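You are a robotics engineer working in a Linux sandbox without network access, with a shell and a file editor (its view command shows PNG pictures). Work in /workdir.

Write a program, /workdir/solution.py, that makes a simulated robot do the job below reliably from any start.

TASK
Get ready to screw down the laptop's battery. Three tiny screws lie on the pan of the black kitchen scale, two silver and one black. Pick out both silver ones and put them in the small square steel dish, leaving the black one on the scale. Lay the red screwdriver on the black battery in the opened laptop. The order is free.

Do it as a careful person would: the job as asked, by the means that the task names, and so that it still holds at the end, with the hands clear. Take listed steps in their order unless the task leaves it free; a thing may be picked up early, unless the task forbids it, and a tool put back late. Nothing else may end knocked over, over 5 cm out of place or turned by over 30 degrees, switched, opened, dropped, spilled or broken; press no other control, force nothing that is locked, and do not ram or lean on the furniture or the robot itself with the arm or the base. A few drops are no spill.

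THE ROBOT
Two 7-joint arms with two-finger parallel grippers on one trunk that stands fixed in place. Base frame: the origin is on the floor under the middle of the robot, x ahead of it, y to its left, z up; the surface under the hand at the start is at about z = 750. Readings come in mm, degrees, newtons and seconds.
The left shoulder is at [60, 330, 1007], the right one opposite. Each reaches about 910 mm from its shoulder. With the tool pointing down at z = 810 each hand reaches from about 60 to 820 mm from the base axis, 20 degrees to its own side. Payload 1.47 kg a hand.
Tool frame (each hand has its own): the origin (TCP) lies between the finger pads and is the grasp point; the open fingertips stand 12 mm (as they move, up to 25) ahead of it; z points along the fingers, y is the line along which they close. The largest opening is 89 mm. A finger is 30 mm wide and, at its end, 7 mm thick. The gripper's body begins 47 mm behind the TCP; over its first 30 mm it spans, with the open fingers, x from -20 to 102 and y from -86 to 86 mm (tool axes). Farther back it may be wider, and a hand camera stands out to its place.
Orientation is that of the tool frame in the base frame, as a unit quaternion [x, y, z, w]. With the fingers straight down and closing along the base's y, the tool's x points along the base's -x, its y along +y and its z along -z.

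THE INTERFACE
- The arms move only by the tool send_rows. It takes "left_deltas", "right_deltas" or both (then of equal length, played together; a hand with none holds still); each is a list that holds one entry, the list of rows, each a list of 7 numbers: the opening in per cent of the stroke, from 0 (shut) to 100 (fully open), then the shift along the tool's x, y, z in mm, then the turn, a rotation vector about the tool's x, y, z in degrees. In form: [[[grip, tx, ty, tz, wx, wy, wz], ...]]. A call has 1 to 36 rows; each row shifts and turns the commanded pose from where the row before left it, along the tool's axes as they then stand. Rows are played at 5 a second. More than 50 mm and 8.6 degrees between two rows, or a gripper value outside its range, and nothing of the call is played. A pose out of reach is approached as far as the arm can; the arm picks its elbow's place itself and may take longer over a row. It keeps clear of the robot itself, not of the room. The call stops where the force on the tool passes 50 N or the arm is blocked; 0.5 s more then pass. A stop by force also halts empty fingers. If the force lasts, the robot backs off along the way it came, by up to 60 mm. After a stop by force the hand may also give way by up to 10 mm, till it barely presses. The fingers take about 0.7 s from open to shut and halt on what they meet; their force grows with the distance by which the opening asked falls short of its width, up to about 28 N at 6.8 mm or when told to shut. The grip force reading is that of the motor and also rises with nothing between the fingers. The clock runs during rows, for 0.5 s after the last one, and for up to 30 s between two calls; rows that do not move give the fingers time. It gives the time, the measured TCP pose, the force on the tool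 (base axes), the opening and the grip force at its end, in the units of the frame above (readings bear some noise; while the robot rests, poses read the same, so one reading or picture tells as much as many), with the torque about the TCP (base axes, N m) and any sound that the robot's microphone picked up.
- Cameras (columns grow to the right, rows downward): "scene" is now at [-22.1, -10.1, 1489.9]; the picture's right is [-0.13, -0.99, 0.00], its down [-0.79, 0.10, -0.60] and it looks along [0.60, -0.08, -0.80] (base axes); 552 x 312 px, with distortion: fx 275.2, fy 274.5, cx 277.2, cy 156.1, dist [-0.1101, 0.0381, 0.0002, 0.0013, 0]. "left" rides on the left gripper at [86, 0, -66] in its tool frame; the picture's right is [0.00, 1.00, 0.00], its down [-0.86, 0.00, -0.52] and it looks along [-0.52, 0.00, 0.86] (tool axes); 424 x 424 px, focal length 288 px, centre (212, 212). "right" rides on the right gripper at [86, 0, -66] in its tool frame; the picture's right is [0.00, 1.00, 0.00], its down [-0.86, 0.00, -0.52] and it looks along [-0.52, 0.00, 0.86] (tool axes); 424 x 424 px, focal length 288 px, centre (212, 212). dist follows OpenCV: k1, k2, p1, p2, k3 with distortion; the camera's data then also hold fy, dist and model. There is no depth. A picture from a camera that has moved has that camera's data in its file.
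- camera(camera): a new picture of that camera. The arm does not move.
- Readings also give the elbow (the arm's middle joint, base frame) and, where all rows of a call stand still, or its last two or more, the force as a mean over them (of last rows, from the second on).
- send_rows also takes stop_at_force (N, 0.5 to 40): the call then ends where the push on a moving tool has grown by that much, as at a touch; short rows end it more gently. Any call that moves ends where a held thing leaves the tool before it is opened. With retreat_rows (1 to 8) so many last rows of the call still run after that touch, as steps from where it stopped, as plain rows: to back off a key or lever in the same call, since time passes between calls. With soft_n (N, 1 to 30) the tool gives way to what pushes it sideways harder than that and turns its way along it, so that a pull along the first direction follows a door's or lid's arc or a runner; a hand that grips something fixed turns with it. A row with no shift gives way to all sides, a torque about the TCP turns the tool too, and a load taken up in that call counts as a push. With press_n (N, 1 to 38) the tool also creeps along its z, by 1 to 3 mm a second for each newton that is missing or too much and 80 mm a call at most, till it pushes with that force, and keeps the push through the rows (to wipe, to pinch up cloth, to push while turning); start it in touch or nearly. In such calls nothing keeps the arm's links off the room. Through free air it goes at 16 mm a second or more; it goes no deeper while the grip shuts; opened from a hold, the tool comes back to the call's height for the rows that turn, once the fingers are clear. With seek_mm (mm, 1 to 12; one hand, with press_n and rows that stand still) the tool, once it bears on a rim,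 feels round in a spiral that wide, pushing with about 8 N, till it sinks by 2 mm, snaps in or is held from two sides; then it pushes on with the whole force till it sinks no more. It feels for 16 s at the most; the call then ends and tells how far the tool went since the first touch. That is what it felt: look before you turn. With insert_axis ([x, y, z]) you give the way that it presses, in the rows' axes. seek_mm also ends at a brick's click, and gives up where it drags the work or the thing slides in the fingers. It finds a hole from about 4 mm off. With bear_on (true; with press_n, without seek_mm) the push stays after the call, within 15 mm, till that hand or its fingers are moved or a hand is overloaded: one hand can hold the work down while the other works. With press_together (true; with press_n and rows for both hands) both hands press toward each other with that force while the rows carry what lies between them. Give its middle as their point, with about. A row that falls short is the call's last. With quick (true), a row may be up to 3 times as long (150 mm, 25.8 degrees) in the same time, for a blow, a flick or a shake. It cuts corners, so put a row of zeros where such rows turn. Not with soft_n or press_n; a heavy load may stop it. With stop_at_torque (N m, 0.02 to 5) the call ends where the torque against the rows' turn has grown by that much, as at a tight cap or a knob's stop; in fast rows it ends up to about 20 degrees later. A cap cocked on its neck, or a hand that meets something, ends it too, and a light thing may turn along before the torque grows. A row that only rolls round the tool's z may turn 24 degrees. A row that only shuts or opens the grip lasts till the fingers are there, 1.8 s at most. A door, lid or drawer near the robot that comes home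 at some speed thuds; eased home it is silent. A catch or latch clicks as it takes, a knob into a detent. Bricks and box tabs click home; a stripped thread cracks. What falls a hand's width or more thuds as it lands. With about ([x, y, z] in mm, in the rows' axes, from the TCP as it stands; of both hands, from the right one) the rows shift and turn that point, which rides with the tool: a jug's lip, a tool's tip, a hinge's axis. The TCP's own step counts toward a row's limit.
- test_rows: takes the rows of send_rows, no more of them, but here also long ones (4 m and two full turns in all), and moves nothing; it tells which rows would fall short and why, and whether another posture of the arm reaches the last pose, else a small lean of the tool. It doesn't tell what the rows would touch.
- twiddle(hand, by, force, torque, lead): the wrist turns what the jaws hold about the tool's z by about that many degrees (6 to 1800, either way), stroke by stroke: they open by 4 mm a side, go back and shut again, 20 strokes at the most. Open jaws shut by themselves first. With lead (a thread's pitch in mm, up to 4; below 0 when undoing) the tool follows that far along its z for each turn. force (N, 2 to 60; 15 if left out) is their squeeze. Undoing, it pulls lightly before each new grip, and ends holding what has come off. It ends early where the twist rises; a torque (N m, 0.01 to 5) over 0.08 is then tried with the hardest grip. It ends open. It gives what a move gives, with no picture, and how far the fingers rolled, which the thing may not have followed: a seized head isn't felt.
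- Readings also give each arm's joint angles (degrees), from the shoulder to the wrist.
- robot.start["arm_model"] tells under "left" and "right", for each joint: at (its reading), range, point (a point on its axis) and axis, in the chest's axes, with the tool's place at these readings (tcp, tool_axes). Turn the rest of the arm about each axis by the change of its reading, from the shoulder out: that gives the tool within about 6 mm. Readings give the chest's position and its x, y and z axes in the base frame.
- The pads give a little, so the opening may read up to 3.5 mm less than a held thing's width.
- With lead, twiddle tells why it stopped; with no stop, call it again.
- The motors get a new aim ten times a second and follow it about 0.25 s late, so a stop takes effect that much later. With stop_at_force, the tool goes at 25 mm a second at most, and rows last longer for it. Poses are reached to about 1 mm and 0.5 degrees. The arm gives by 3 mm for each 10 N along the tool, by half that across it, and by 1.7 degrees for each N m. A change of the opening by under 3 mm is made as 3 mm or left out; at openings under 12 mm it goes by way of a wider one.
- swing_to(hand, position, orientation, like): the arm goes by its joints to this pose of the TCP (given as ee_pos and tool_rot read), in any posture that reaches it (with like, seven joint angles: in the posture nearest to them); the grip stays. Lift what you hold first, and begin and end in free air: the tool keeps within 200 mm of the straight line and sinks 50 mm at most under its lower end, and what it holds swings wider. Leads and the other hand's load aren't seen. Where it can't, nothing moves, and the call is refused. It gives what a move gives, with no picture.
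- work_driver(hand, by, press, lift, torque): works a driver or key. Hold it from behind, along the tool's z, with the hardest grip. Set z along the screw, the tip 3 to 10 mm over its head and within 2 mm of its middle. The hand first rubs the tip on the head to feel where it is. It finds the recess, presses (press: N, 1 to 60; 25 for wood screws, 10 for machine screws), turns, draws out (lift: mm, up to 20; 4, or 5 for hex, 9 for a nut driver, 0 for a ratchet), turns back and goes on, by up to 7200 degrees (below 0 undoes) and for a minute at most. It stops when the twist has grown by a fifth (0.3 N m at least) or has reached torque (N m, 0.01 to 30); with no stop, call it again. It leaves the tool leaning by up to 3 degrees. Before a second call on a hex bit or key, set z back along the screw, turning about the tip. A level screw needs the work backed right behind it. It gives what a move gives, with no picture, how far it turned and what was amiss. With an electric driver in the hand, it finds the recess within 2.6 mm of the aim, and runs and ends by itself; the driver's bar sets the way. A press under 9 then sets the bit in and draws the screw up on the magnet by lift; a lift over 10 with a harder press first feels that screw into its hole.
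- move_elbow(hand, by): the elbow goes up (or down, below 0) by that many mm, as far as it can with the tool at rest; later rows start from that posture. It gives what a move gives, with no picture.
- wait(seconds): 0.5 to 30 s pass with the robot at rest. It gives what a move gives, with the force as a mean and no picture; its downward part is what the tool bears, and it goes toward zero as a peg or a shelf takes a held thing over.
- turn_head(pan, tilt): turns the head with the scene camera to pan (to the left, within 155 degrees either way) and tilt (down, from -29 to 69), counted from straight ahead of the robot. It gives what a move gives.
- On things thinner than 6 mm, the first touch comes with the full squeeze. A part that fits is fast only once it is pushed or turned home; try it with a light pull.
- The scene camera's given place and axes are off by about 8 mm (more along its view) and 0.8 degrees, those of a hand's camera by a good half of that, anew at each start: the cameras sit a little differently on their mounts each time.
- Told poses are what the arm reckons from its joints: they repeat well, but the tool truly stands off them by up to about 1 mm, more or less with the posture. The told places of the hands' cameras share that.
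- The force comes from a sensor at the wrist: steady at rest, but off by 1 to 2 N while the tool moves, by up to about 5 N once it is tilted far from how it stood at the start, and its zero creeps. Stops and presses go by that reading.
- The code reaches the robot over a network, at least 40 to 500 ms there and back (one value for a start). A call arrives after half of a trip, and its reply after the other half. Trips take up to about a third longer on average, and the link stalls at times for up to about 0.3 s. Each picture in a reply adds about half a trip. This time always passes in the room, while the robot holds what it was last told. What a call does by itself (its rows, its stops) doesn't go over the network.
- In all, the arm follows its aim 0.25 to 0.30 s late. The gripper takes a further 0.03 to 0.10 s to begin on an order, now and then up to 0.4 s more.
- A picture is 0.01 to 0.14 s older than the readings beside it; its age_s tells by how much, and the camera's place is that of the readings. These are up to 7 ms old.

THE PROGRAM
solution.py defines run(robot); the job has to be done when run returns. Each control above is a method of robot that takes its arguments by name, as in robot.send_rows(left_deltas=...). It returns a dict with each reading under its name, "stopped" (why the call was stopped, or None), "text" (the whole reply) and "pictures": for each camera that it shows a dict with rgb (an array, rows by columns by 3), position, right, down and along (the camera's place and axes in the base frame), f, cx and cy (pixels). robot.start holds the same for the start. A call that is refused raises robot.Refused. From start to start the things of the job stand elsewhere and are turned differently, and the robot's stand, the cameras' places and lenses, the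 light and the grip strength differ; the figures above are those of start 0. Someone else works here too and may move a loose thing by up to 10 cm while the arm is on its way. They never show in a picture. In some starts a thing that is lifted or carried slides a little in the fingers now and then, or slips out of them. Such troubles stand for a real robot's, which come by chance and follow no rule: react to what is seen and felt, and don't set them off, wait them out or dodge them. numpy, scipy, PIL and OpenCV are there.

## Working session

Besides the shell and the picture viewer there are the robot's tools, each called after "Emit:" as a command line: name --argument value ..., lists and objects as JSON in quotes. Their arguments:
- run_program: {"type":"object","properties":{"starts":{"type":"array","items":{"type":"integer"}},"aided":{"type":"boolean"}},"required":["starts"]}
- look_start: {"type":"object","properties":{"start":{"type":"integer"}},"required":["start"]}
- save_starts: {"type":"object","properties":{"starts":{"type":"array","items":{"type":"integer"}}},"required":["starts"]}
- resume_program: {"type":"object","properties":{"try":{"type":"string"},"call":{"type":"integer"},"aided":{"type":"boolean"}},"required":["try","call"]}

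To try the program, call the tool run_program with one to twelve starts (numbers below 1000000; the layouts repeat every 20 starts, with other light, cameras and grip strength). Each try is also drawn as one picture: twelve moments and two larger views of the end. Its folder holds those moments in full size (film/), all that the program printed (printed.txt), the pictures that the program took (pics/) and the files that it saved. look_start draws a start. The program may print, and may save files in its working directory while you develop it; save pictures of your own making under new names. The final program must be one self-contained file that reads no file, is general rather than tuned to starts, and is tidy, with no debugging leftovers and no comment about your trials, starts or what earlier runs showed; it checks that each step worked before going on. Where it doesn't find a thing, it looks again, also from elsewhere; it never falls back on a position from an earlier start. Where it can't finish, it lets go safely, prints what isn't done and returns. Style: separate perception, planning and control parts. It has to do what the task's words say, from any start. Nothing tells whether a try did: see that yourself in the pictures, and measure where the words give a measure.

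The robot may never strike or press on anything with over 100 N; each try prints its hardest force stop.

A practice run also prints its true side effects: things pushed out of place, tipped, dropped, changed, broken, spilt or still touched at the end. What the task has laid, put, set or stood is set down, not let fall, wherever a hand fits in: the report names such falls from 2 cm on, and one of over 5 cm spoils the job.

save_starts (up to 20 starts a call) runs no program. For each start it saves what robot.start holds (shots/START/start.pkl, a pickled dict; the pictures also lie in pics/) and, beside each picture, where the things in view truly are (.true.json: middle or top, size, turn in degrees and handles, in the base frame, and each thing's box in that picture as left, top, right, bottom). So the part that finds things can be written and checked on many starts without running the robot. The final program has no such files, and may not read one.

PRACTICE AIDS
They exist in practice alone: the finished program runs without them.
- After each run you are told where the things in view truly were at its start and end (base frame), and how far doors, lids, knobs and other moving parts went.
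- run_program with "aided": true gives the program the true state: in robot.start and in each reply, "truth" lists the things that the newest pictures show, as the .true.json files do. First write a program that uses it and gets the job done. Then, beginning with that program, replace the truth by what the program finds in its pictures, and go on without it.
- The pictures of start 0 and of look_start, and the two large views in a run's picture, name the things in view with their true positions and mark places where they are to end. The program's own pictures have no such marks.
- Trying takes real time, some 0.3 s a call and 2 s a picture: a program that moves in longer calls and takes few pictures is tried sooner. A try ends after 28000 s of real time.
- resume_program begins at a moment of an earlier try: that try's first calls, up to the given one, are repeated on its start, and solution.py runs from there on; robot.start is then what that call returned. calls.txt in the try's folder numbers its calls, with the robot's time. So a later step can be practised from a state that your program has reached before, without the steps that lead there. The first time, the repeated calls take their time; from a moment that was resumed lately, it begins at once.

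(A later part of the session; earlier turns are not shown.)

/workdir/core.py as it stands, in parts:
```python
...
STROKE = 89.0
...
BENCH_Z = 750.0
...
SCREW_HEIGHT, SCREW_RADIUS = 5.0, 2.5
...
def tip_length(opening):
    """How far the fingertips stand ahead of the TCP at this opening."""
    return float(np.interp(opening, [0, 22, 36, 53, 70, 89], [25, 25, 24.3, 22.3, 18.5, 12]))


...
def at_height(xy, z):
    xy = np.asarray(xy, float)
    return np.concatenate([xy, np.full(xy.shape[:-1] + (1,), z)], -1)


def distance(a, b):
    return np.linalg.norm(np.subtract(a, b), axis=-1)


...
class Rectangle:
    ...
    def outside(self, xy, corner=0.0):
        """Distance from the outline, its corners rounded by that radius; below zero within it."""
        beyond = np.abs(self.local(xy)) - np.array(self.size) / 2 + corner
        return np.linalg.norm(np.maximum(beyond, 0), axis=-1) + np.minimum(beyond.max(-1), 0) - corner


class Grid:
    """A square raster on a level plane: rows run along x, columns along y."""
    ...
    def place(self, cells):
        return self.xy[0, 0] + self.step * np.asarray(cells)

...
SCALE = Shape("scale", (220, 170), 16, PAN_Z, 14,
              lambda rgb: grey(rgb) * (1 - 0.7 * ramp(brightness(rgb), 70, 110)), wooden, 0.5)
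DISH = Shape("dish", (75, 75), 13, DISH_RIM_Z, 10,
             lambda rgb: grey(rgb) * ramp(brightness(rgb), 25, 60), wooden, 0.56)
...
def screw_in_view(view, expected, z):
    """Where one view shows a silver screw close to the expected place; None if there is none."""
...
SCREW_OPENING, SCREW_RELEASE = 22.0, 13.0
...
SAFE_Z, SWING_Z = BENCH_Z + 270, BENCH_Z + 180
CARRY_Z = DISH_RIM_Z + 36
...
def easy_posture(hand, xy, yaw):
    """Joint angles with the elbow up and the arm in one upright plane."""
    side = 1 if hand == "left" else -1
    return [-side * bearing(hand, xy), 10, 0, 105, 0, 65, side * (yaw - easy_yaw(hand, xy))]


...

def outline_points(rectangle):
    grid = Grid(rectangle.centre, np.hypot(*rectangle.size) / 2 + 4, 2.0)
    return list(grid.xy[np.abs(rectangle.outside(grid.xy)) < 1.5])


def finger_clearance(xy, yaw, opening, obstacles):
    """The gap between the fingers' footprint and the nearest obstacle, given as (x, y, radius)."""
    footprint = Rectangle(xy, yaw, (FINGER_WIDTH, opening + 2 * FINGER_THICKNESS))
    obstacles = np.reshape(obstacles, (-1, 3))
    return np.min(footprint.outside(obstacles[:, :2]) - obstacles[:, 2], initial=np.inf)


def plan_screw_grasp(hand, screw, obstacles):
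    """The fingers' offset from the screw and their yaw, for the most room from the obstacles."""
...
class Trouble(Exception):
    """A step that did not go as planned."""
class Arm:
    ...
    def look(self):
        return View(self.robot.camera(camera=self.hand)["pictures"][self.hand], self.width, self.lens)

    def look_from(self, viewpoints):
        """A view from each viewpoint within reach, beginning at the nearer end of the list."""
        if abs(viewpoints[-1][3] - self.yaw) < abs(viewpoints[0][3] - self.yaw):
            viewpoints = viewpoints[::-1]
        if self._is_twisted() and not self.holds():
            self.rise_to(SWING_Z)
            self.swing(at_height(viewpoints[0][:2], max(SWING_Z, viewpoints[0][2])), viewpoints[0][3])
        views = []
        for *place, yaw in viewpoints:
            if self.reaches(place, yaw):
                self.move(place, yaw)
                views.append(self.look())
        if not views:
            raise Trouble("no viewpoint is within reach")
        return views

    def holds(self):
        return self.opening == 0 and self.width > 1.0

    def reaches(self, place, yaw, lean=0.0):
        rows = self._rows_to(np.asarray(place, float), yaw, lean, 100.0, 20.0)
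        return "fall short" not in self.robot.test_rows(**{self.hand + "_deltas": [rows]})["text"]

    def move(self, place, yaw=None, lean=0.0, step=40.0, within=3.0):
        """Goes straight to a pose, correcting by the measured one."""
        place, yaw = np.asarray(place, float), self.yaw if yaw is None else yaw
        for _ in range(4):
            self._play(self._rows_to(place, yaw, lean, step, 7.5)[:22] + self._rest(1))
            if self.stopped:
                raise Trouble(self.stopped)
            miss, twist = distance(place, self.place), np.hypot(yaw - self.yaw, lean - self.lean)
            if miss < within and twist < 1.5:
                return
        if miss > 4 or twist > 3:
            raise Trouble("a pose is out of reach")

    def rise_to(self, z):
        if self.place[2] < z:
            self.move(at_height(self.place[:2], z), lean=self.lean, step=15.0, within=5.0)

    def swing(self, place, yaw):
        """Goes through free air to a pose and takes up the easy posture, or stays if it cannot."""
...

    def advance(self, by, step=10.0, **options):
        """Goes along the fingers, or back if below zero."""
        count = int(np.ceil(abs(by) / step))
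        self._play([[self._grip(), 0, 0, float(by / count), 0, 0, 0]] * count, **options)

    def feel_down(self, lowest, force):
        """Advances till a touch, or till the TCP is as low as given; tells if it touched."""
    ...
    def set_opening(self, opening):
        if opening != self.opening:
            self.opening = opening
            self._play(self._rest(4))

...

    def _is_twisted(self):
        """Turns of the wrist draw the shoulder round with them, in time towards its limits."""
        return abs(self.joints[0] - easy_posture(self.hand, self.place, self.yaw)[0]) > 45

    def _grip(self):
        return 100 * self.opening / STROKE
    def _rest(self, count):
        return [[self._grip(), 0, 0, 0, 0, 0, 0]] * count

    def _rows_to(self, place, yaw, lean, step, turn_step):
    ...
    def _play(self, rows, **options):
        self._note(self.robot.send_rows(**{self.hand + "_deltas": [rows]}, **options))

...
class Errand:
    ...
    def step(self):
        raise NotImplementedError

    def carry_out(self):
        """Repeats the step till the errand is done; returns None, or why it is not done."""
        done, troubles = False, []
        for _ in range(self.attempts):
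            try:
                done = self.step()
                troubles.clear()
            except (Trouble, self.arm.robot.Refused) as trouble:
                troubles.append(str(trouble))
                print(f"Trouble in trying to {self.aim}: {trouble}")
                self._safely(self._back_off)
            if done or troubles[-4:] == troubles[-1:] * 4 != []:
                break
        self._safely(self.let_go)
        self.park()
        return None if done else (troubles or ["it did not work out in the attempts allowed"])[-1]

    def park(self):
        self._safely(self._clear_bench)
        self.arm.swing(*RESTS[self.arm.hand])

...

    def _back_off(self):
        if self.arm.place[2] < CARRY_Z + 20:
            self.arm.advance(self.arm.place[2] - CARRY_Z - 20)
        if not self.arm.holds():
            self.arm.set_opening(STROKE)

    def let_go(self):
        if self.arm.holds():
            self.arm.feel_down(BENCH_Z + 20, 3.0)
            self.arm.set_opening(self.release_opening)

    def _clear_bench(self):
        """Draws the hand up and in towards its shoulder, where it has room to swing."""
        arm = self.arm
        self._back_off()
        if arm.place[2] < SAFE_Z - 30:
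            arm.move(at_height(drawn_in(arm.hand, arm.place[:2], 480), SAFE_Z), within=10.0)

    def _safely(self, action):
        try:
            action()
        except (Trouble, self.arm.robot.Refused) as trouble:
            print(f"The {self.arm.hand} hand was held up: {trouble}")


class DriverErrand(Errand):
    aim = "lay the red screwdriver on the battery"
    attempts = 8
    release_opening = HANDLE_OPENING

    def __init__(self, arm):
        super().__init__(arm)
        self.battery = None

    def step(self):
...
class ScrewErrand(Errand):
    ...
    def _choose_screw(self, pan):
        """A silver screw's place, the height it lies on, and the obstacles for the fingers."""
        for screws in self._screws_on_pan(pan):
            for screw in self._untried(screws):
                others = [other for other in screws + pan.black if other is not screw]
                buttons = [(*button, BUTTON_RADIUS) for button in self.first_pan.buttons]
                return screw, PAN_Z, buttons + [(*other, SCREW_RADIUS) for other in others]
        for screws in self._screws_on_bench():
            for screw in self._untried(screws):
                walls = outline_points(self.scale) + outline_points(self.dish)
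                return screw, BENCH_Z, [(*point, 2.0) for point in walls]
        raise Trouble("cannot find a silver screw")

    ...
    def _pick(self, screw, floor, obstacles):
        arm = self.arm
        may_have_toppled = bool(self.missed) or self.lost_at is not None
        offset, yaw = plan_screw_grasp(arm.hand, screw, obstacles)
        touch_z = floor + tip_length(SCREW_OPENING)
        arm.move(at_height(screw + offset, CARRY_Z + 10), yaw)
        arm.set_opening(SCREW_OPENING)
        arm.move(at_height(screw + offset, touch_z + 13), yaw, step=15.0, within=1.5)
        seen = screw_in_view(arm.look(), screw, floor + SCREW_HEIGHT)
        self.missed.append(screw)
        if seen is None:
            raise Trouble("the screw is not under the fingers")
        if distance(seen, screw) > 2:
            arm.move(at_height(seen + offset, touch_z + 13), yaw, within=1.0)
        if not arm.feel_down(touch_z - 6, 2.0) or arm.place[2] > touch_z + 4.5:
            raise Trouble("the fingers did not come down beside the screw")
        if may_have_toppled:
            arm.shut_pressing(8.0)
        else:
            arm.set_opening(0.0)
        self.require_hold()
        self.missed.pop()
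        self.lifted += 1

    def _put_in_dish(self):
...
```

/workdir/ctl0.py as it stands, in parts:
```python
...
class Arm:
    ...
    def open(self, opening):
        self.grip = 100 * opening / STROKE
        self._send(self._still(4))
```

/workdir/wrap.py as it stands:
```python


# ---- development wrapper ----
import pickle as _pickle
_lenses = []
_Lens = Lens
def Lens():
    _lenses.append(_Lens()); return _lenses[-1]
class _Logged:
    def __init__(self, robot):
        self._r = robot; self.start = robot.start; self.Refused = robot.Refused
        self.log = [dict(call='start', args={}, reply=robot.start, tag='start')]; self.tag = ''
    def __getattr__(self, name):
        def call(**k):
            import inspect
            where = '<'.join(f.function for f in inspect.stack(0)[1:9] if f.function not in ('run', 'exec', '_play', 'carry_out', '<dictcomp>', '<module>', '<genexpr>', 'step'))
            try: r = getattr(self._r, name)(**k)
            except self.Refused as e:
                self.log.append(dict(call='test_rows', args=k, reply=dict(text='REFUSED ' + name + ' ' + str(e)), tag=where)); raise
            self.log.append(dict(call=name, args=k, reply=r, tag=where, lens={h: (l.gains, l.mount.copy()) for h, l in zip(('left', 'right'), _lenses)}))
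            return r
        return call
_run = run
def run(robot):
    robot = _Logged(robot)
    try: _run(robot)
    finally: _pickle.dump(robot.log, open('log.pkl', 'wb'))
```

```bash
cd /workdir && cp core.py core_v2.py && python - <<'EOF'
s=open('core.py').read()
def rep(a,b):
    global s
    assert s.count(a)==1,(s.count(a),a)
    s=s.replace(a,b)
rep('''        if self._is_twisted() and not self.holds():
            self.rise_to(SWING_Z)
            self.swing(at_height(viewpoints[0][:2], max(SWING_Z, viewpoints[0][2])), viewpoints[0][3])
        views = []
        for *place, yaw in viewpoints:
            if self.reaches(place, yaw):
''','''        views = []
        for *place, yaw in viewpoints:
            self.untwist(place, yaw)
            if self.reaches(place, yaw):
''')
rep('''    def move(self, place, yaw=None, lean=0.0, step=40.0, within=3.0):
        """Goes straight to a pose, correcting by the measured one."""
''','''    def move(self, place, yaw=None, lean=0.0, step=40.0, within=3.0, **options):
        """Goes straight to a pose, correcting by the measured one."""
''')
rep('''self._play(self._rows_to(place, yaw, lean, step, 7.5)[:22] + self._rest(1))
            if self.stopped:
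                raise Trouble(self.stopped)
''','''self._play(self._rows_to(place, yaw, lean, step, 7.5)[:22] + self._rest(1), **options)
            if self.stopped:
                raise Trouble("the hand was stopped on its way")
''')
rep('''    def advance(self, by, step=10.0, **options):
''','''    def untwist(self, place, yaw):
        """Turns of the wrist draw the shoulder round with them; a swing over the next place undoes that."""
        twist = abs(self.joints[0] - easy_posture(self.hand, self.place, self.yaw)[0])
        if twist > 45 and not self.holds():
            self.rise_to(SWING_Z)
            self.swing(at_height(place[:2], max(SWING_Z, place[2])), yaw)

    def advance(self, by, step=10.0, **options):
''')
rep('''    def _is_twisted(self):
        """Turns of the wrist draw the shoulder round with them, in time towards its limits."""
        return abs(self.joints[0] - easy_posture(self.hand, self.place, self.yaw)[0]) > 45

''','')
rep('''        done, troubles = False, []
        for _ in range(self.attempts):
            try:
                done = self.step()
                troubles.clear()
            except (Trouble, self.arm.robot.Refused) as trouble:
                troubles.append(str(trouble))
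                print(f"Trouble in trying to {self.aim}: {trouble}")
                self._safely(self._back_off)
            if done or troubles[-4:] == troubles[-1:] * 4 != []:
                break
        self._safely(self.let_go)
        self.park()
        return None if done else (troubles or ["it did not work out in the attempts allowed"])[-1]
''','''        problem = self._repeat_step()
        self._safely(self.let_go)
        self.park()
        return problem
''')
rep('''    def _back_off(self):
        if self.arm.place[2] < CARRY_Z + 20:
            self.arm.advance(self.arm.place[2] - CARRY_Z - 20)
        if not self.arm.holds():
            self.arm.set_opening(STROKE)

    def let_go(self):
        if self.arm.holds():
            self.arm.feel_down(BENCH_Z + 20, 3.0)
            self.arm.set_opening(self.release_opening)

''','''    def let_go(self):
        """Sets down whatever is in the fingers, right under them."""
        if self.arm.holds():
            self.arm.feel_down(BENCH_Z + 20, 3.0)
            self.arm.set_opening(self.release_opening)

    def _repeat_step(self):
        troubles = []
        for _ in range(self.attempts):
            try:
                if self.step():
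                    return None
                troubles.clear()
            except (Trouble, self.arm.robot.Refused) as trouble:
                print(f"Trouble in trying to {self.aim}: {trouble}")
                self._safely(self._back_off)
                troubles.append(str(trouble))
                if troubles.count(str(trouble)) == 4:
                    return str(trouble)
        return "it did not work out in the attempts allowed"

    def _back_off(self):
        if self.arm.place[2] < CARRY_Z + 20:
            self.arm.advance(self.arm.place[2] - CARRY_Z - 20)
        if not self.arm.holds():
            self.arm.set_opening(STROKE)

''')
rep('''def outline_points(rectangle):
    grid = Grid(rectangle.centre, np.hypot(*rectangle.size) / 2 + 4, 2.0)
    return list(grid.xy[np.abs(rectangle.outside(grid.xy)) < 1.5])
''','''def outline_points(rectangle, corner):
    grid = Grid(rectangle.centre, np.hypot(*rectangle.size) / 2 + 4, 2.0)
    return list(grid.xy[np.abs(rectangle.outside(grid.xy, corner)) < 1.5])
''')
rep('''walls = outline_points(self.scale) + outline_points(self.dish)''','''walls = outline_points(self.scale, SCALE.corner) + outline_points(self.dish, DISH.corner)''')
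rep('''        offset, yaw = plan_screw_grasp(arm.hand, screw, obstacles)
        touch_z = floor + tip_length(SCREW_OPENING)
        arm.move(at_height(screw + offset, CARRY_Z + 10), yaw)
        arm.set_opening(SCREW_OPENING)
        arm.move(at_height(screw + offset, touch_z + 13), yaw, step=15.0, within=1.5)
        seen = screw_in_view(arm.look(), screw, floor + SCREW_HEIGHT)
        self.missed.append(screw)
        if seen is None:
            raise Trouble("the screw is not under the fingers")
        if distance(seen, screw) > 2:
            arm.move(at_height(seen + offset, touch_z + 13), yaw, within=1.0)
''','''        self.missed.append(screw)
        offset, yaw = plan_screw_grasp(arm.hand, screw, obstacles)
        if finger_clearance(screw + offset, yaw, SCREW_OPENING, obstacles) < 0:
            raise Trouble("there is no room for the fingers beside the screw")
        above, touch_z = at_height(screw + offset, CARRY_Z + 10), floor + tip_length(SCREW_OPENING)
        arm.untwist(above, yaw)
        arm.move(above, yaw, within=2.0)
        arm.set_opening(SCREW_OPENING)
        arm.move(at_height(screw + offset, touch_z + 13), yaw, step=5.0, within=1.5, stop_at_force=4.0)
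        seen = screw_in_view(arm.look(), screw, floor + SCREW_HEIGHT)
        if seen is None:
            raise Trouble("the screw is not under the fingers")
        if distance(seen, screw) > 2:
            arm.move(at_height(seen + offset, touch_z + 13), yaw, within=1.0, stop_at_force=4.0)
''')
open('core.py','w').write(s)
EOF
python -c "import core" && cat core.py wrap.py > solution.py && awk 'length>110' core.py | wc -l; awk '{ if (length>m) m=length } END {print m}' core.py
```

```text
4
114
```

Emit:
run_program --starts '[80,81,82,83,84,85,86,87,88,89]'

```text
start 80: the program ran to its end; ended at 224 s after 169 calls; force stops 0; side effects: none; picture: runs/014_start80/film.png
truly, at the start (base frame, mm): steel screw dish middle [434.0, -318.0, 765.0], turned 171.0 degrees; red precision screwdriver middle [625.0, 124.0, 762.0], turned -94.0 degrees; fitted laptop battery middle [705.0, 19.0, 764.0], turned -94.0 degrees; kitchen scale middle [430.0, -50.0, 759.0], turned -90.0 degrees; red screwdriver's swivel cap middle [620.0, 49.0, 762.0], turned to -0.0 degrees (shut 0.0, open 360.0); kitchen scale tare button middle [344.0, -105.0, 769.0], slid to -0.0 (shut 0.0, open 2.0); laptop screen middle [758.0, 29.0, 754.0], turned to -0.0 degrees (shut 0.0, open 130.0); compartment screw box middle [701.0, 301.0, 767.0], turned -76.0 degrees; opened laptop middle [758.0, 29.0, 762.0], turned -94.0 degrees; woven work mat middle [756.0, -27.0, 751.0], turned -90.0 degrees; foil-wrapped SSD middle [764.0, -62.0, 764.0], turned -95.0 degrees; large hinge plate middle [676.0, 353.0, 754.0], turned -73.0 degrees; port board middle [672.0, 370.0, 755.0], turned 25.0 degrees; screw box lid middle [665.0, 445.0, 855.0], turned to 125.6 degrees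 (shut 0.0, open 185.0); port board middle [694.0, 360.0, 754.0], turned 7.0 degrees; left laptop fan middle [829.0, 106.0, 766.0], turned to 0.0 degrees (shut 0.0, open 360.0)
truly, at the end (base frame, mm): steel screw dish middle [434.0, -318.0, 765.0], turned 171.0 degrees; red precision screwdriver middle [698.0, 33.0, 777.0], turned -94.0 degrees; fitted laptop battery middle [705.0, 19.0, 764.0], turned -94.0 degrees; screw box lid middle [665.0, 445.0, 855.0], turned to 125.6 degrees (shut 0.0, open 185.0); kitchen scale middle [430.0, -50.0, 759.0], turned -90.0 degrees; laptop bottom cover middle [659.0, -457.0, 752.0], turned -95.0 degrees; compartment screw box middle [701.0, 301.0, 767.0], turned -76.0 degrees
truly, parts that move: red screwdriver's swivel cap turns from 0 (shut) to 360 (open) degrees: -0 at the start, -0 to -0 on the way, -0 at the end; kitchen scale tare button slides from 0 (shut) to 2 (open) mm: -0 at the start, -0 to -0 on the way, -0 at the end; laptop screen turns from 0 (shut) to 130 (open) degrees: -0 at the start, -0 to -0 on the way, -0 at the end; screw box lid turns from 0 (shut) to 185 (open) degrees: 125.6 at the start, 125.6 to 125.6 on the way, 125.6 at the end; left laptop fan turns from 0 (shut) to 360 (open) degrees: 0 at the start, 0 to 0 on the way, -0 at the end; middle tower drawer slides from 0 (shut) to 105 (open) mm: 0 at the start, 0 to 0 on the way, 0 at the end; right laptop fan turns from 0 (shut) to 360 (open) degrees: 0 at the start, 0 to 0 on the way, -0 at the end; fourth tower drawer slides from 0 (shut) to 105 (open) mm: 0 at the start, 0 to 0 on the way, 0 at the end
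Done: lay the red screwdriver on the battery
Done: put both silver screws in the dish

start 81: the program ran to its end; ended at 266 s after 201 calls; force stops 0; side effects: none; picture: runs/014_start81/film.png
truly, at the start (base frame, mm): steel screw dish middle [495.0, -390.0, 765.0], turned -178.0 degrees; red precision screwdriver middle [675.0, 174.0, 762.0], turned -94.0 degrees; fitted laptop battery middle [755.0, 69.0, 764.0], turned -94.0 degrees; kitchen scale tare button middle [394.0, -55.0, 769.0], slid to -0.0 (shut 0.0, open 2.0); kitchen scale middle [480.0, 0.0, 759.0], turned -90.0 degrees; red screwdriver's swivel cap middle [670.0, 99.0, 762.0], turned to -0.0 degrees (shut 0.0, open 360.0)
truly, at the end (base frame, mm): steel screw dish middle [495.0, -390.0, 765.0], turned -178.0 degrees; red precision screwdriver middle [749.0, 85.0, 777.0], turned -94.0 degrees; fitted laptop battery middle [755.0, 69.0, 764.0], turned -94.0 degrees; kitchen scale tare button middle [394.0, -55.0, 769.0], slid to -0.0 (shut 0.0, open 2.0); screw box lid middle [715.0, 495.0, 855.0], turned to 125.6 degrees (shut 0.0, open 185.0); laptop bottom cover middle [709.0, -407.0, 752.0], turned -95.0 degrees; kitchen scale middle [480.0, 0.0, 759.0], turned -90.0 degrees
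truly, parts that move: kitchen scale tare button slides from 0 (shut) to 2 (open) mm: -0 at the start, -0 to -0 on the way, -0 at the end; red screwdriver's swivel cap turns from 0 (shut) to 360 (open) degrees: -0 at the start, -0 to -0 on the way, -0 at the end; laptop screen turns from 0 (shut) to 130 (open) degrees: -0 at the start, -0 to -0 on the way, -0 at the end; right laptop fan turns from 0 (shut) to 360 (open) degrees: 0 at the start, 0 to 0 on the way, -0 at the end; left laptop fan turns from 0 (shut) to 360 (open) degrees: 0 at the start, 0 to 0 on the way, -0 at the end; orange screwdriver's swivel cap turns from 0 (shut) to 360 (open) degrees: 0 at the start, 0 to 0 on the way, 0 at the end; fourth tower drawer slides from 0 (shut) to 105 (open) mm: 0 at the start, 0 to 0 on the way, 0 at the end; screw box lid turns from 0 (shut) to 185 (open) degrees: 125.6 at the start, 125.6 to 125.6 on the way, 125.6 at the end
Done: lay the red screwdriver on the battery
Done: put both silver screws in the dish

start 82: the program ran to its end; ended at 290 s after 174 calls; force stops 0; side effects: none; picture: runs/014_start82/film.png
truly, at the start (base frame, mm): steel screw dish middle [552.0, -148.0, 765.0], turned 164.0 degrees; red precision screwdriver middle [725.0, 174.0, 762.0], turned -94.0 degrees; fitted laptop battery middle [805.0, 69.0, 764.0], turned -94.0 degrees; kitchen scale tare button middle [444.0, -55.0, 769.0], slid to -0.0 (shut 0.0, open 2.0); kitchen scale middle [530.0, 0.0, 759.0], turned -90.0 degrees; red screwdriver's swivel cap middle [720.0, 99.0, 762.0], turned to -0.0 degrees (shut 0.0, open 360.0); screw box lid middle [765.0, 495.0, 855.0], turned to 125.6 degrees (shut 0.0, open 185.0); compartment screw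 box middle [801.0, 351.0, 767.0], turned -76.0 degrees; large hinge plate middle [776.0, 403.0, 754.0], turned -73.0 degrees
truly, at the end (base frame, mm): steel screw dish middle [552.0, -148.0, 765.0], turned 164.0 degrees; red precision screwdriver middle [800.0, 86.0, 777.0], turned -94.0 degrees; fitted laptop battery middle [805.0, 69.0, 764.0], turned -94.0 degrees; screw box lid middle [765.0, 495.0, 855.0], turned to 125.6 degrees (shut 0.0, open 185.0)
truly, parts that move: kitchen scale tare button slides from 0 (shut) to 2 (open) mm: -0 at the start, -0 to -0 on the way, -0 at the end; red screwdriver's swivel cap turns from 0 (shut) to 360 (open) degrees: -0 at the start, -0 to -0 on the way, -0 at the end; screw box lid turns from 0 (shut) to 185 (open) degrees: 125.6 at the start, 125.6 to 125.6 on the way, 125.6 at the end; laptop screen turns from 0 (shut) to 130 (open) degrees: -0 at the start, -0 to -0 on the way, -0 at the end; right laptop fan turns from 0 (shut) to 360 (open) degrees: 0 at the start, 0 to 0 on the way, 0 at the end; left laptop fan turns from 0 (shut) to 360 (open) degrees: 0 at the start, 0 to 0 on the way, 0 at the end; top tower drawer slides from 0 (shut) to 105 (open) mm: 0 at the start, 0 to 0 on the way, 0 at the end; fourth tower drawer slides from 0 (shut) to 105 (open) mm: 0 at the start, 0 to 0 on the way, 0 at the end
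Done: lay the red screwdriver on the battery
Done: put both silver screws in the dish

start 83: the program ran to its end; ended at 262 s after 173 calls; force stops 0; side effects: none; picture: runs/014_start83/film.png
truly, at the start (base frame, mm): steel screw dish middle [391.0, -259.0, 765.0], turned -174.0 degrees; red precision screwdriver middle [625.0, 224.0, 762.0], turned -94.0 degrees; fitted laptop battery middle [705.0, 119.0, 764.0], turned -94.0 degrees; kitchen scale tare button middle [344.0, -5.0, 769.0], slid to -0.0 (shut 0.0, open 2.0); kitchen scale middle [430.0, 50.0, 759.0], turned -90.0 degrees; red screwdriver's swivel cap middle [620.0, 149.0, 762.0], turned to -0.0 degrees (shut 0.0, open 360.0); laptop bottom cover middle [659.0, -357.0, 752.0], turned -95.0 degrees; orange screwdriver middle [728.0, -70.0, 758.0], turned -7.0 degrees; loose rubber foot middle [766.0, -95.0, 753.0], turned 10.0 degrees; compartment screw box middle [701.0, 401.0, 767.0], turned -76.0 degrees; cleaning toothbrush middle [779.0, -111.0, 758.0], turned 20.0 degrees
truly, at the end (base frame, mm): steel screw dish middle [391.0, -259.0, 765.0], turned -174.0 degrees; red precision screwdriver middle [698.0, 137.0, 777.0], turned -94.0 degrees; fitted laptop battery middle [705.0, 119.0, 764.0], turned -94.0 degrees; screw box lid middle [665.0, 545.0, 855.0], turned to 125.6 degrees (shut 0.0, open 185.0); laptop bottom cover middle [659.0, -357.0, 752.0], turned -95.0 degrees; kitchen scale middle [430.0, 50.0, 759.0], turned -90.0 degrees; compartment screw box middle [701.0, 401.0, 767.0], turned -76.0 degrees; kitchen scale tare button middle [344.0, -5.0, 769.0], slid to -0.0 (shut 0.0, open 2.0)
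truly, parts that move: kitchen scale tare button slides from 0 (shut) to 2 (open) mm: -0 at the start, -0 to -0 on the way, -0 at the end; red screwdriver's swivel cap turns from 0 (shut) to 360 (open) degrees: -0 at the start, -0 to -0 on the way, 0 at the end; laptop screen turns from 0 (shut) to 130 (open) degrees: -0 at the start, -0 to -0 on the way, -0 at the end; right laptop fan turns from 0 (shut) to 360 (open) degrees: 0 at the start, 0 to 0 on the way, 0 at the end; orange screwdriver's swivel cap turns from 0 (shut) to 360 (open) degrees: 0 at the start, 0 to 0 on the way, 0 at the end; left laptop fan turns from 0 (shut) to 360 (open) degrees: 0 at the start, 0 to 0 on the way, 0 at the end; top tower drawer slides from 0 (shut) to 105 (open) mm: 0 at the start, 0 to 0 on the way, 0 at the end; fourth tower drawer slides from 0 (shut) to 105 (open) mm: 0 at the start, 0 to 0 on the way, 0 at the end
Done: lay the red screwdriver on the battery
Done: put both silver screws in the dish

start 84: the program ran to its end; ended at 245 s after 172 calls; force stops 0; side effects: none; picture: runs/014_start84/film.png
truly, at the start (base frame, mm): steel screw dish middle [509.0, -264.0, 765.0], turned 13.0 degrees; red precision screwdriver middle [675.0, 224.0, 762.0], turned -94.0 degrees; fitted laptop battery middle [755.0, 119.0, 764.0], turned -94.0 degrees; kitchen scale tare button middle [394.0, -5.0, 769.0], slid to -0.0 (shut 0.0, open 2.0); kitchen scale middle [480.0, 50.0, 759.0], turned -90.0 degrees; red screwdriver's swivel cap middle [670.0, 149.0, 762.0], turned to -0.0 degrees (shut 0.0, open 360.0)
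truly, at the end (base frame, mm): steel screw dish middle [509.0, -264.0, 765.0], turned 13.0 degrees; red precision screwdriver middle [748.0, 133.0, 777.0], turned -94.0 degrees; fitted laptop battery middle [755.0, 119.0, 764.0], turned -94.0 degrees; kitchen scale middle [480.0, 50.0, 759.0], turned -90.0 degrees; screw box lid middle [715.0, 545.0, 855.0], turned to 125.6 degrees (shut 0.0, open 185.0); kitchen scale tare button middle [394.0, -5.0, 769.0], slid to -0.0 (shut 0.0, open 2.0); laptop bottom cover middle [709.0, -357.0, 752.0], turned -95.0 degrees
truly, parts that move: kitchen scale tare button slides from 0 (shut) to 2 (open) mm: -0 at the start, -0 to -0 on the way, -0 at the end; red screwdriver's swivel cap turns from 0 (shut) to 360 (open) degrees: -0 at the start, -0 to -0 on the way, 0 at the end; laptop screen turns from 0 (shut) to 130 (open) degrees: -0 at the start, -0 to -0 on the way, -0 at the end; right laptop fan turns from 0 (shut) to 360 (open) degrees: 0 at the start, 0 to 0 on the way, 0 at the end; orange screwdriver's swivel cap turns from 0 (shut) to 360 (open) degrees: 0 at the start, 0 to 0 on the way, -0 at the end; left laptop fan turns from 0 (shut) to 360 (open) degrees: 0 at the start, 0 to 0 on the way, 0 at the end; top tower drawer slides from 0 (shut) to 105 (open) mm: 0 at the start, 0 to 0 on the way, 0 at the end; fourth tower drawer slides from 0 (shut) to 105 (open) mm: 0 at the start, 0 to 0 on the way, 0 at the end
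Done: lay the red screwdriver on the battery
Done: put both silver screws in the dish

start 85: the program ran to its end; ended at 239 s after 186 calls; force stops 0; side effects: none; picture: runs/014_start85/film.png
truly, at the start (base frame, mm): steel screw dish middle [420.0, -386.0, 765.0], turned -163.0 degrees; red precision screwdriver middle [625.0, 124.0, 762.0], turned -94.0 degrees; fitted laptop battery middle [705.0, 19.0, 764.0], turned -94.0 degrees; kitchen scale middle [430.0, -50.0, 759.0], turned -90.0 degrees; red screwdriver's swivel cap middle [620.0, 49.0, 762.0], turned to -0.0 degrees (shut 0.0, open 360.0); kitchen scale tare button middle [344.0, -105.0, 769.0], slid to -0.0 (shut 0.0, open 2.0); laptop screen middle [758.0, 29.0, 754.0], turned to -0.0 degrees (shut 0.0, open 130.0); opened laptop middle [758.0, 29.0, 762.0], turned -94.0 degrees; compartment screw box middle [701.0, 301.0, 767.0], turned -76.0 degrees; woven work mat middle [756.0, -27.0, 751.0], turned -90.0 degrees; foil-wrapped SSD middle [764.0, -62.0, 764.0], turned -95.0 degrees; large hinge plate middle [676.0, 353.0, 754.0], turned -73.0 degrees; port board middle [672.0, 370.0, 755.0], turned 25.0 degrees; left laptop fan middle [829.0, 106.0, 766.0], turned to 0.0 degrees (shut 0.0, open 360.0); port board middle [694.0, 360.0, 754.0], turned 7.0 degrees; screw box lid middle [665.0, 445.0, 855.0], turned to 125.6 degrees (shut 0.0, open 185.0)
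truly, at the end (base frame, mm): steel screw dish middle [420.0, -386.0, 765.0], turned -163.0 degrees; red precision screwdriver middle [699.0, 43.0, 777.0], turned -94.0 degrees; fitted laptop battery middle [705.0, 19.0, 764.0], turned -94.0 degrees; screw box lid middle [665.0, 445.0, 855.0], turned to 125.6 degrees (shut 0.0, open 185.0); kitchen scale tare button middle [344.0, -105.0, 769.0], slid to -0.0 (shut 0.0, open 2.0); kitchen scale middle [430.0, -50.0, 759.0], turned -90.0 degrees; port board middle [672.0, 370.0, 755.0], turned 25.0 degrees; laptop bottom cover middle [659.0, -457.0, 752.0], turned -95.0 degrees; compartment screw box middle [701.0, 301.0, 767.0], turned -76.0 degrees
truly, parts that move: red screwdriver's swivel cap turns from 0 (shut) to 360 (open) degrees: -0 at the start, -0 to -0 on the way, 0 at the end; kitchen scale tare button slides from 0 (shut) to 2 (open) mm: -0 at the start, -0 to -0 on the way, -0 at the end; laptop screen turns from 0 (shut) to 130 (open) degrees: -0 at the start, -0 to -0 on the way, -0 at the end; left laptop fan turns from 0 (shut) to 360 (open) degrees: 0 at the start, 0 to 0 on the way, -0 at the end; screw box lid turns from 0 (shut) to 185 (open) degrees: 125.6 at the start, 125.6 to 125.6 on the way, 125.6 at the end; middle tower drawer slides from 0 (shut) to 105 (open) mm: 0 at the start, 0 to 0 on the way, 0 at the end; right laptop fan turns from 0 (shut) to 360 (open) degrees: 0 at the start, 0 to 0 on the way, -0 at the end; fourth tower drawer slides from 0 (shut) to 105 (open) mm: 0 at the start, 0 to 0 on the way, 0 at the end
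Done: lay the red screwdriver on the battery
Done: put both silver screws in the dish

start 86: the program ran to its end; ended at 240 s after 188 calls; force stops 0; side effects: none; picture: runs/014_start86/film.png
truly, at the start (base frame, mm): steel screw dish middle [536.0, -147.0, 765.0], turned 70.0 degrees; red precision screwdriver middle [675.0, 224.0, 762.0], turned -94.0 degrees; fitted laptop battery middle [755.0, 119.0, 764.0], turned -94.0 degrees; kitchen scale tare button middle [394.0, -5.0, 769.0], slid to -0.0 (shut 0.0, open 2.0); kitchen scale middle [480.0, 50.0, 759.0], turned -90.0 degrees; laptop bottom cover middle [709.0, -357.0, 752.0], turned -95.0 degrees; red screwdriver's swivel cap middle [670.0, 149.0, 762.0], turned to -0.0 degrees (shut 0.0, open 360.0)
truly, at the end (base frame, mm): steel screw dish middle [536.0, -147.0, 765.0], turned 70.0 degrees; red precision screwdriver middle [750.0, 135.0, 777.0], turned -94.0 degrees; fitted laptop battery middle [755.0, 119.0, 764.0], turned -94.0 degrees; kitchen scale middle [480.0, 50.0, 759.0], turned -90.0 degrees; screw box lid middle [715.0, 545.0, 855.0], turned to 125.6 degrees (shut 0.0, open 185.0); laptop bottom cover middle [709.0, -357.0, 752.0], turned -95.0 degrees
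truly, parts that move: kitchen scale tare button slides from 0 (shut) to 2 (open) mm: -0 at the start, -0 to -0 on the way, -0 at the end; red screwdriver's swivel cap turns from 0 (shut) to 360 (open) degrees: -0 at the start, -0 to -0 on the way, -0 at the end; laptop screen turns from 0 (shut) to 130 (open) degrees: -0 at the start, -0 to -0 on the way, -0 at the end; right laptop fan turns from 0 (shut) to 360 (open) degrees: 0 at the start, 0 to 0 on the way, 0 at the end; orange screwdriver's swivel cap turns from 0 (shut) to 360 (open) degrees: 0 at the start, 0 to 0 on the way, 0 at the end; left laptop fan turns from 0 (shut) to 360 (open) degrees: 0 at the start, 0 to 0 on the way, 0 at the end; top tower drawer slides from 0 (shut) to 105 (open) mm: 0 at the start, 0 to 0 on the way, 0 at the end; fourth tower drawer slides from 0 (shut) to 105 (open) mm: 0 at the start, 0 to 0 on the way, 0 at the end
Done: lay the red screwdriver on the battery
Done: put both silver screws in the dish

start 87: the program ran to its end; ended at 254 s after 174 calls; force stops 0; side effects: none; picture: runs/014_start87/film.png
truly, at the start (base frame, mm): steel screw dish middle [378.0, -366.0, 765.0], turned -79.0 degrees; red precision screwdriver middle [625.0, 174.0, 762.0], turned -94.0 degrees; fitted laptop battery middle [705.0, 69.0, 764.0], turned -94.0 degrees; kitchen scale tare button middle [344.0, -55.0, 769.0], slid to -0.0 (shut 0.0, open 2.0); kitchen scale middle [430.0, 0.0, 759.0], turned -90.0 degrees; red screwdriver's swivel cap middle [620.0, 99.0, 762.0], turned to -0.0 degrees (shut 0.0, open 360.0); laptop bottom cover middle [659.0, -407.0, 752.0], turned -95.0 degrees; orange screwdriver middle [728.0, -120.0, 758.0], turned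 -7.0 degrees
truly, at the end (base frame, mm): steel screw dish middle [378.0, -366.0, 765.0], turned -79.0 degrees; red precision screwdriver middle [697.0, 84.0, 777.0], turned -94.0 degrees; fitted laptop battery middle [705.0, 69.0, 764.0], turned -94.0 degrees; screw box lid middle [665.0, 495.0, 855.0], turned to 125.6 degrees (shut 0.0, open 185.0); kitchen scale tare button middle [344.0, -55.0, 769.0], slid to -0.0 (shut 0.0, open 2.0); laptop bottom cover middle [659.0, -407.0, 752.0], turned -95.0 degrees; compartment screw box middle [701.0, 351.0, 767.0], turned -76.0 degrees; kitchen scale middle [430.0, 0.0, 759.0], turned -90.0 degrees
truly, parts that move: kitchen scale tare button slides from 0 (shut) to 2 (open) mm: -0 at the start, -0 to -0 on the way, -0 at the end; red screwdriver's swivel cap turns from 0 (shut) to 360 (open) degrees: -0 at the start, -0 to -0 on the way, -0 at the end; laptop screen turns from 0 (shut) to 130 (open) degrees: -0 at the start, -0 to -0 on the way, -0 at the end; right laptop fan turns from 0 (shut) to 360 (open) degrees: 0 at the start, 0 to 0 on the way, -0 at the end; left laptop fan turns from 0 (shut) to 360 (open) degrees: 0 at the start, 0 to 0 on the way, -0 at the end; top tower drawer slides from 0 (shut) to 105 (open) mm: 0 at the start, 0 to 0 on the way, 0 at the end; fourth tower drawer slides from 0 (shut) to 105 (open) mm: 0 at the start, 0 to 0 on the way, 0 at the end; middle tower drawer slides from 0 (shut) to 105 (open) mm: 0 at the start, 0 to 0 on the way, 0 at the end
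Done: lay the red screwdriver on the battery
Done: put both silver screws in the dish

start 88: the program ran to its end; ended at 310 s after 183 calls; force stops 0; side effects: none; picture: runs/014_start88/film.png
truly, at the start (base frame, mm): steel screw dish middle [484.0, -400.0, 765.0], turned 6.0 degrees; red precision screwdriver middle [625.0, 174.0, 762.0], turned -94.0 degrees; fitted laptop battery middle [705.0, 69.0, 764.0], turned -94.0 degrees; laptop bottom cover middle [660.0, -407.0, 752.0], turned -95.0 degrees; bit holder cover middle [809.0, -327.0, 794.0], turned -90.0 degrees; kitchen scale middle [430.0, 0.0, 759.0], turned -90.0 degrees; red screwdriver's swivel cap middle [620.0, 99.0, 762.0], turned to -0.0 degrees (shut 0.0, open 360.0); screwdriver bit holder middle [830.0, -263.0, 777.0], turned -90.0 degrees; kitchen scale tare button middle [344.0, -55.0, 769.0], slid to -0.0 (shut 0.0, open 2.0); cleaning toothbrush middle [779.0, -161.0, 758.0], turned 20.0 degrees; orange screwdriver middle [728.0, -120.0, 758.0], turned -7.0 degrees; loose rubber foot middle [766.0, -144.0, 753.0], turned 10.0 degrees; mains adapter middle [838.0, -480.0, 765.0], turned -93.0 degrees; orange screwdriver's swivel cap middle [791.0, -128.0, 761.0], turned to 0.0 degrees (shut 0.0, open 360.0); spray nozzle middle [929.0, -218.0, 882.0], slid to -0.0 (shut 0.0, open 2.0); contact cleaner can middle [927.0, -217.0, 812.0], turned 10.0 degrees
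truly, at the end (base frame, mm): steel screw dish middle [484.0, -400.0, 765.0], turned 6.0 degrees; red precision screwdriver middle [699.0, 85.0, 777.0], turned -94.0 degrees; fitted laptop battery middle [705.0, 69.0, 764.0], turned -94.0 degrees; screw box lid middle [665.0, 495.0, 855.0], turned to 125.6 degrees (shut 0.0, open 185.0); laptop bottom cover middle [660.0, -407.0, 752.0], turned -95.0 degrees; compartment screw box middle [700.0, 351.0, 767.0], turned -76.0 degrees; kitchen scale middle [430.0, 0.0, 759.0], turned -90.0 degrees
truly, parts that move: red screwdriver's swivel cap turns from 0 (shut) to 360 (open) degrees: -0 at the start, -0 to -0 on the way, -0 at the end; kitchen scale tare button slides from 0 (shut) to 2 (open) mm: -0 at the start, -0 to -0 on the way, -0 at the end; orange screwdriver's swivel cap turns from 0 (shut) to 360 (open) degrees: 0 at the start, 0 to 0 on the way, -0 at the end; spray nozzle slides from 0 (shut) to 2 (open) mm: -0 at the start, -0 to -0 on the way, -0 at the end; laptop screen turns from 0 (shut) to 130 (open) degrees: -0 at the start, -0 to -0 on the way, -0 at the end; right laptop fan turns from 0 (shut) to 360 (open) degrees: 0 at the start, 0 to 0 on the way, 0 at the end; left laptop fan turns from 0 (shut) to 360 (open) degrees: 0 at the start, 0 to 0 on the way, 0 at the end; top tower drawer slides from 0 (shut) to 105 (open) mm: 0 at the start, 0 to 0 on the way, 0 at the end
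Done: lay the red screwdriver on the battery
Done: put both silver screws in the dish

start 89: the program ran to its end; ended at 263 s after 217 calls; force stops 0; side effects: none; picture: runs/014_start89/film.png
truly, at the start (base frame, mm): steel screw dish middle [562.0, -337.0, 765.0], turned 126.0 degrees; red precision screwdriver middle [725.0, 224.0, 762.0], turned -94.0 degrees; fitted laptop battery middle [805.0, 119.0, 764.0], turned -94.0 degrees; kitchen scale tare button middle [444.0, -5.0, 769.0], slid to -0.0 (shut 0.0, open 2.0); kitchen scale middle [530.0, 50.0, 759.0], turned -90.0 degrees; red screwdriver's swivel cap middle [720.0, 149.0, 762.0], turned to -0.0 degrees (shut 0.0, open 360.0)
truly, at the end (base frame, mm): steel screw dish middle [562.0, -337.0, 765.0], turned 126.0 degrees; red precision screwdriver middle [802.0, 135.0, 777.0], turned -94.0 degrees; fitted laptop battery middle [805.0, 119.0, 764.0], turned -94.0 degrees; odd black screw middle [508.0, 50.0, 771.0], turned -90.0 degrees; kitchen scale middle [530.0, 50.0, 759.0], turned -90.0 degrees
truly, parts that move: kitchen scale tare button slides from 0 (shut) to 2 (open) mm: -0 at the start, -0 to -0 on the way, -0 at the end; red screwdriver's swivel cap turns from 0 (shut) to 360 (open) degrees: -0 at the start, -0 to -0 on the way, -0 at the end; laptop screen turns from 0 (shut) to 130 (open) degrees: -0 at the start, -0 to -0 on the way, -0 at the end; right laptop fan turns from 0 (shut) to 360 (open) degrees: 0 at the start, 0 to 0 on the way, -0 at the end; orange screwdriver's swivel cap turns from 0 (shut) to 360 (open) degrees: 0 at the start, 0 to 0 on the way, 0 at the end; left laptop fan turns from 0 (shut) to 360 (open) degrees: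 0 at the start, 0 to 0 on the way, -0 at the end; top tower drawer slides from 0 (shut) to 105 (open) mm: 0 at the start, 0 to 0 on the way, 0 at the end; fourth tower drawer slides from 0 (shut) to 105 (open) mm: 0 at the start, 0 to 0 on the way, 0 at the end
Trouble in trying to lay the red screwdriver on the battery: the place is out of reach
Trouble in trying to lay the red screwdriver on the battery: the place is out of reach
Trouble in trying to lay the red screwdriver on the battery: the place is out of reach
Done: lay the red screwdriver on the battery
Done: put both silver screws in the dish
```

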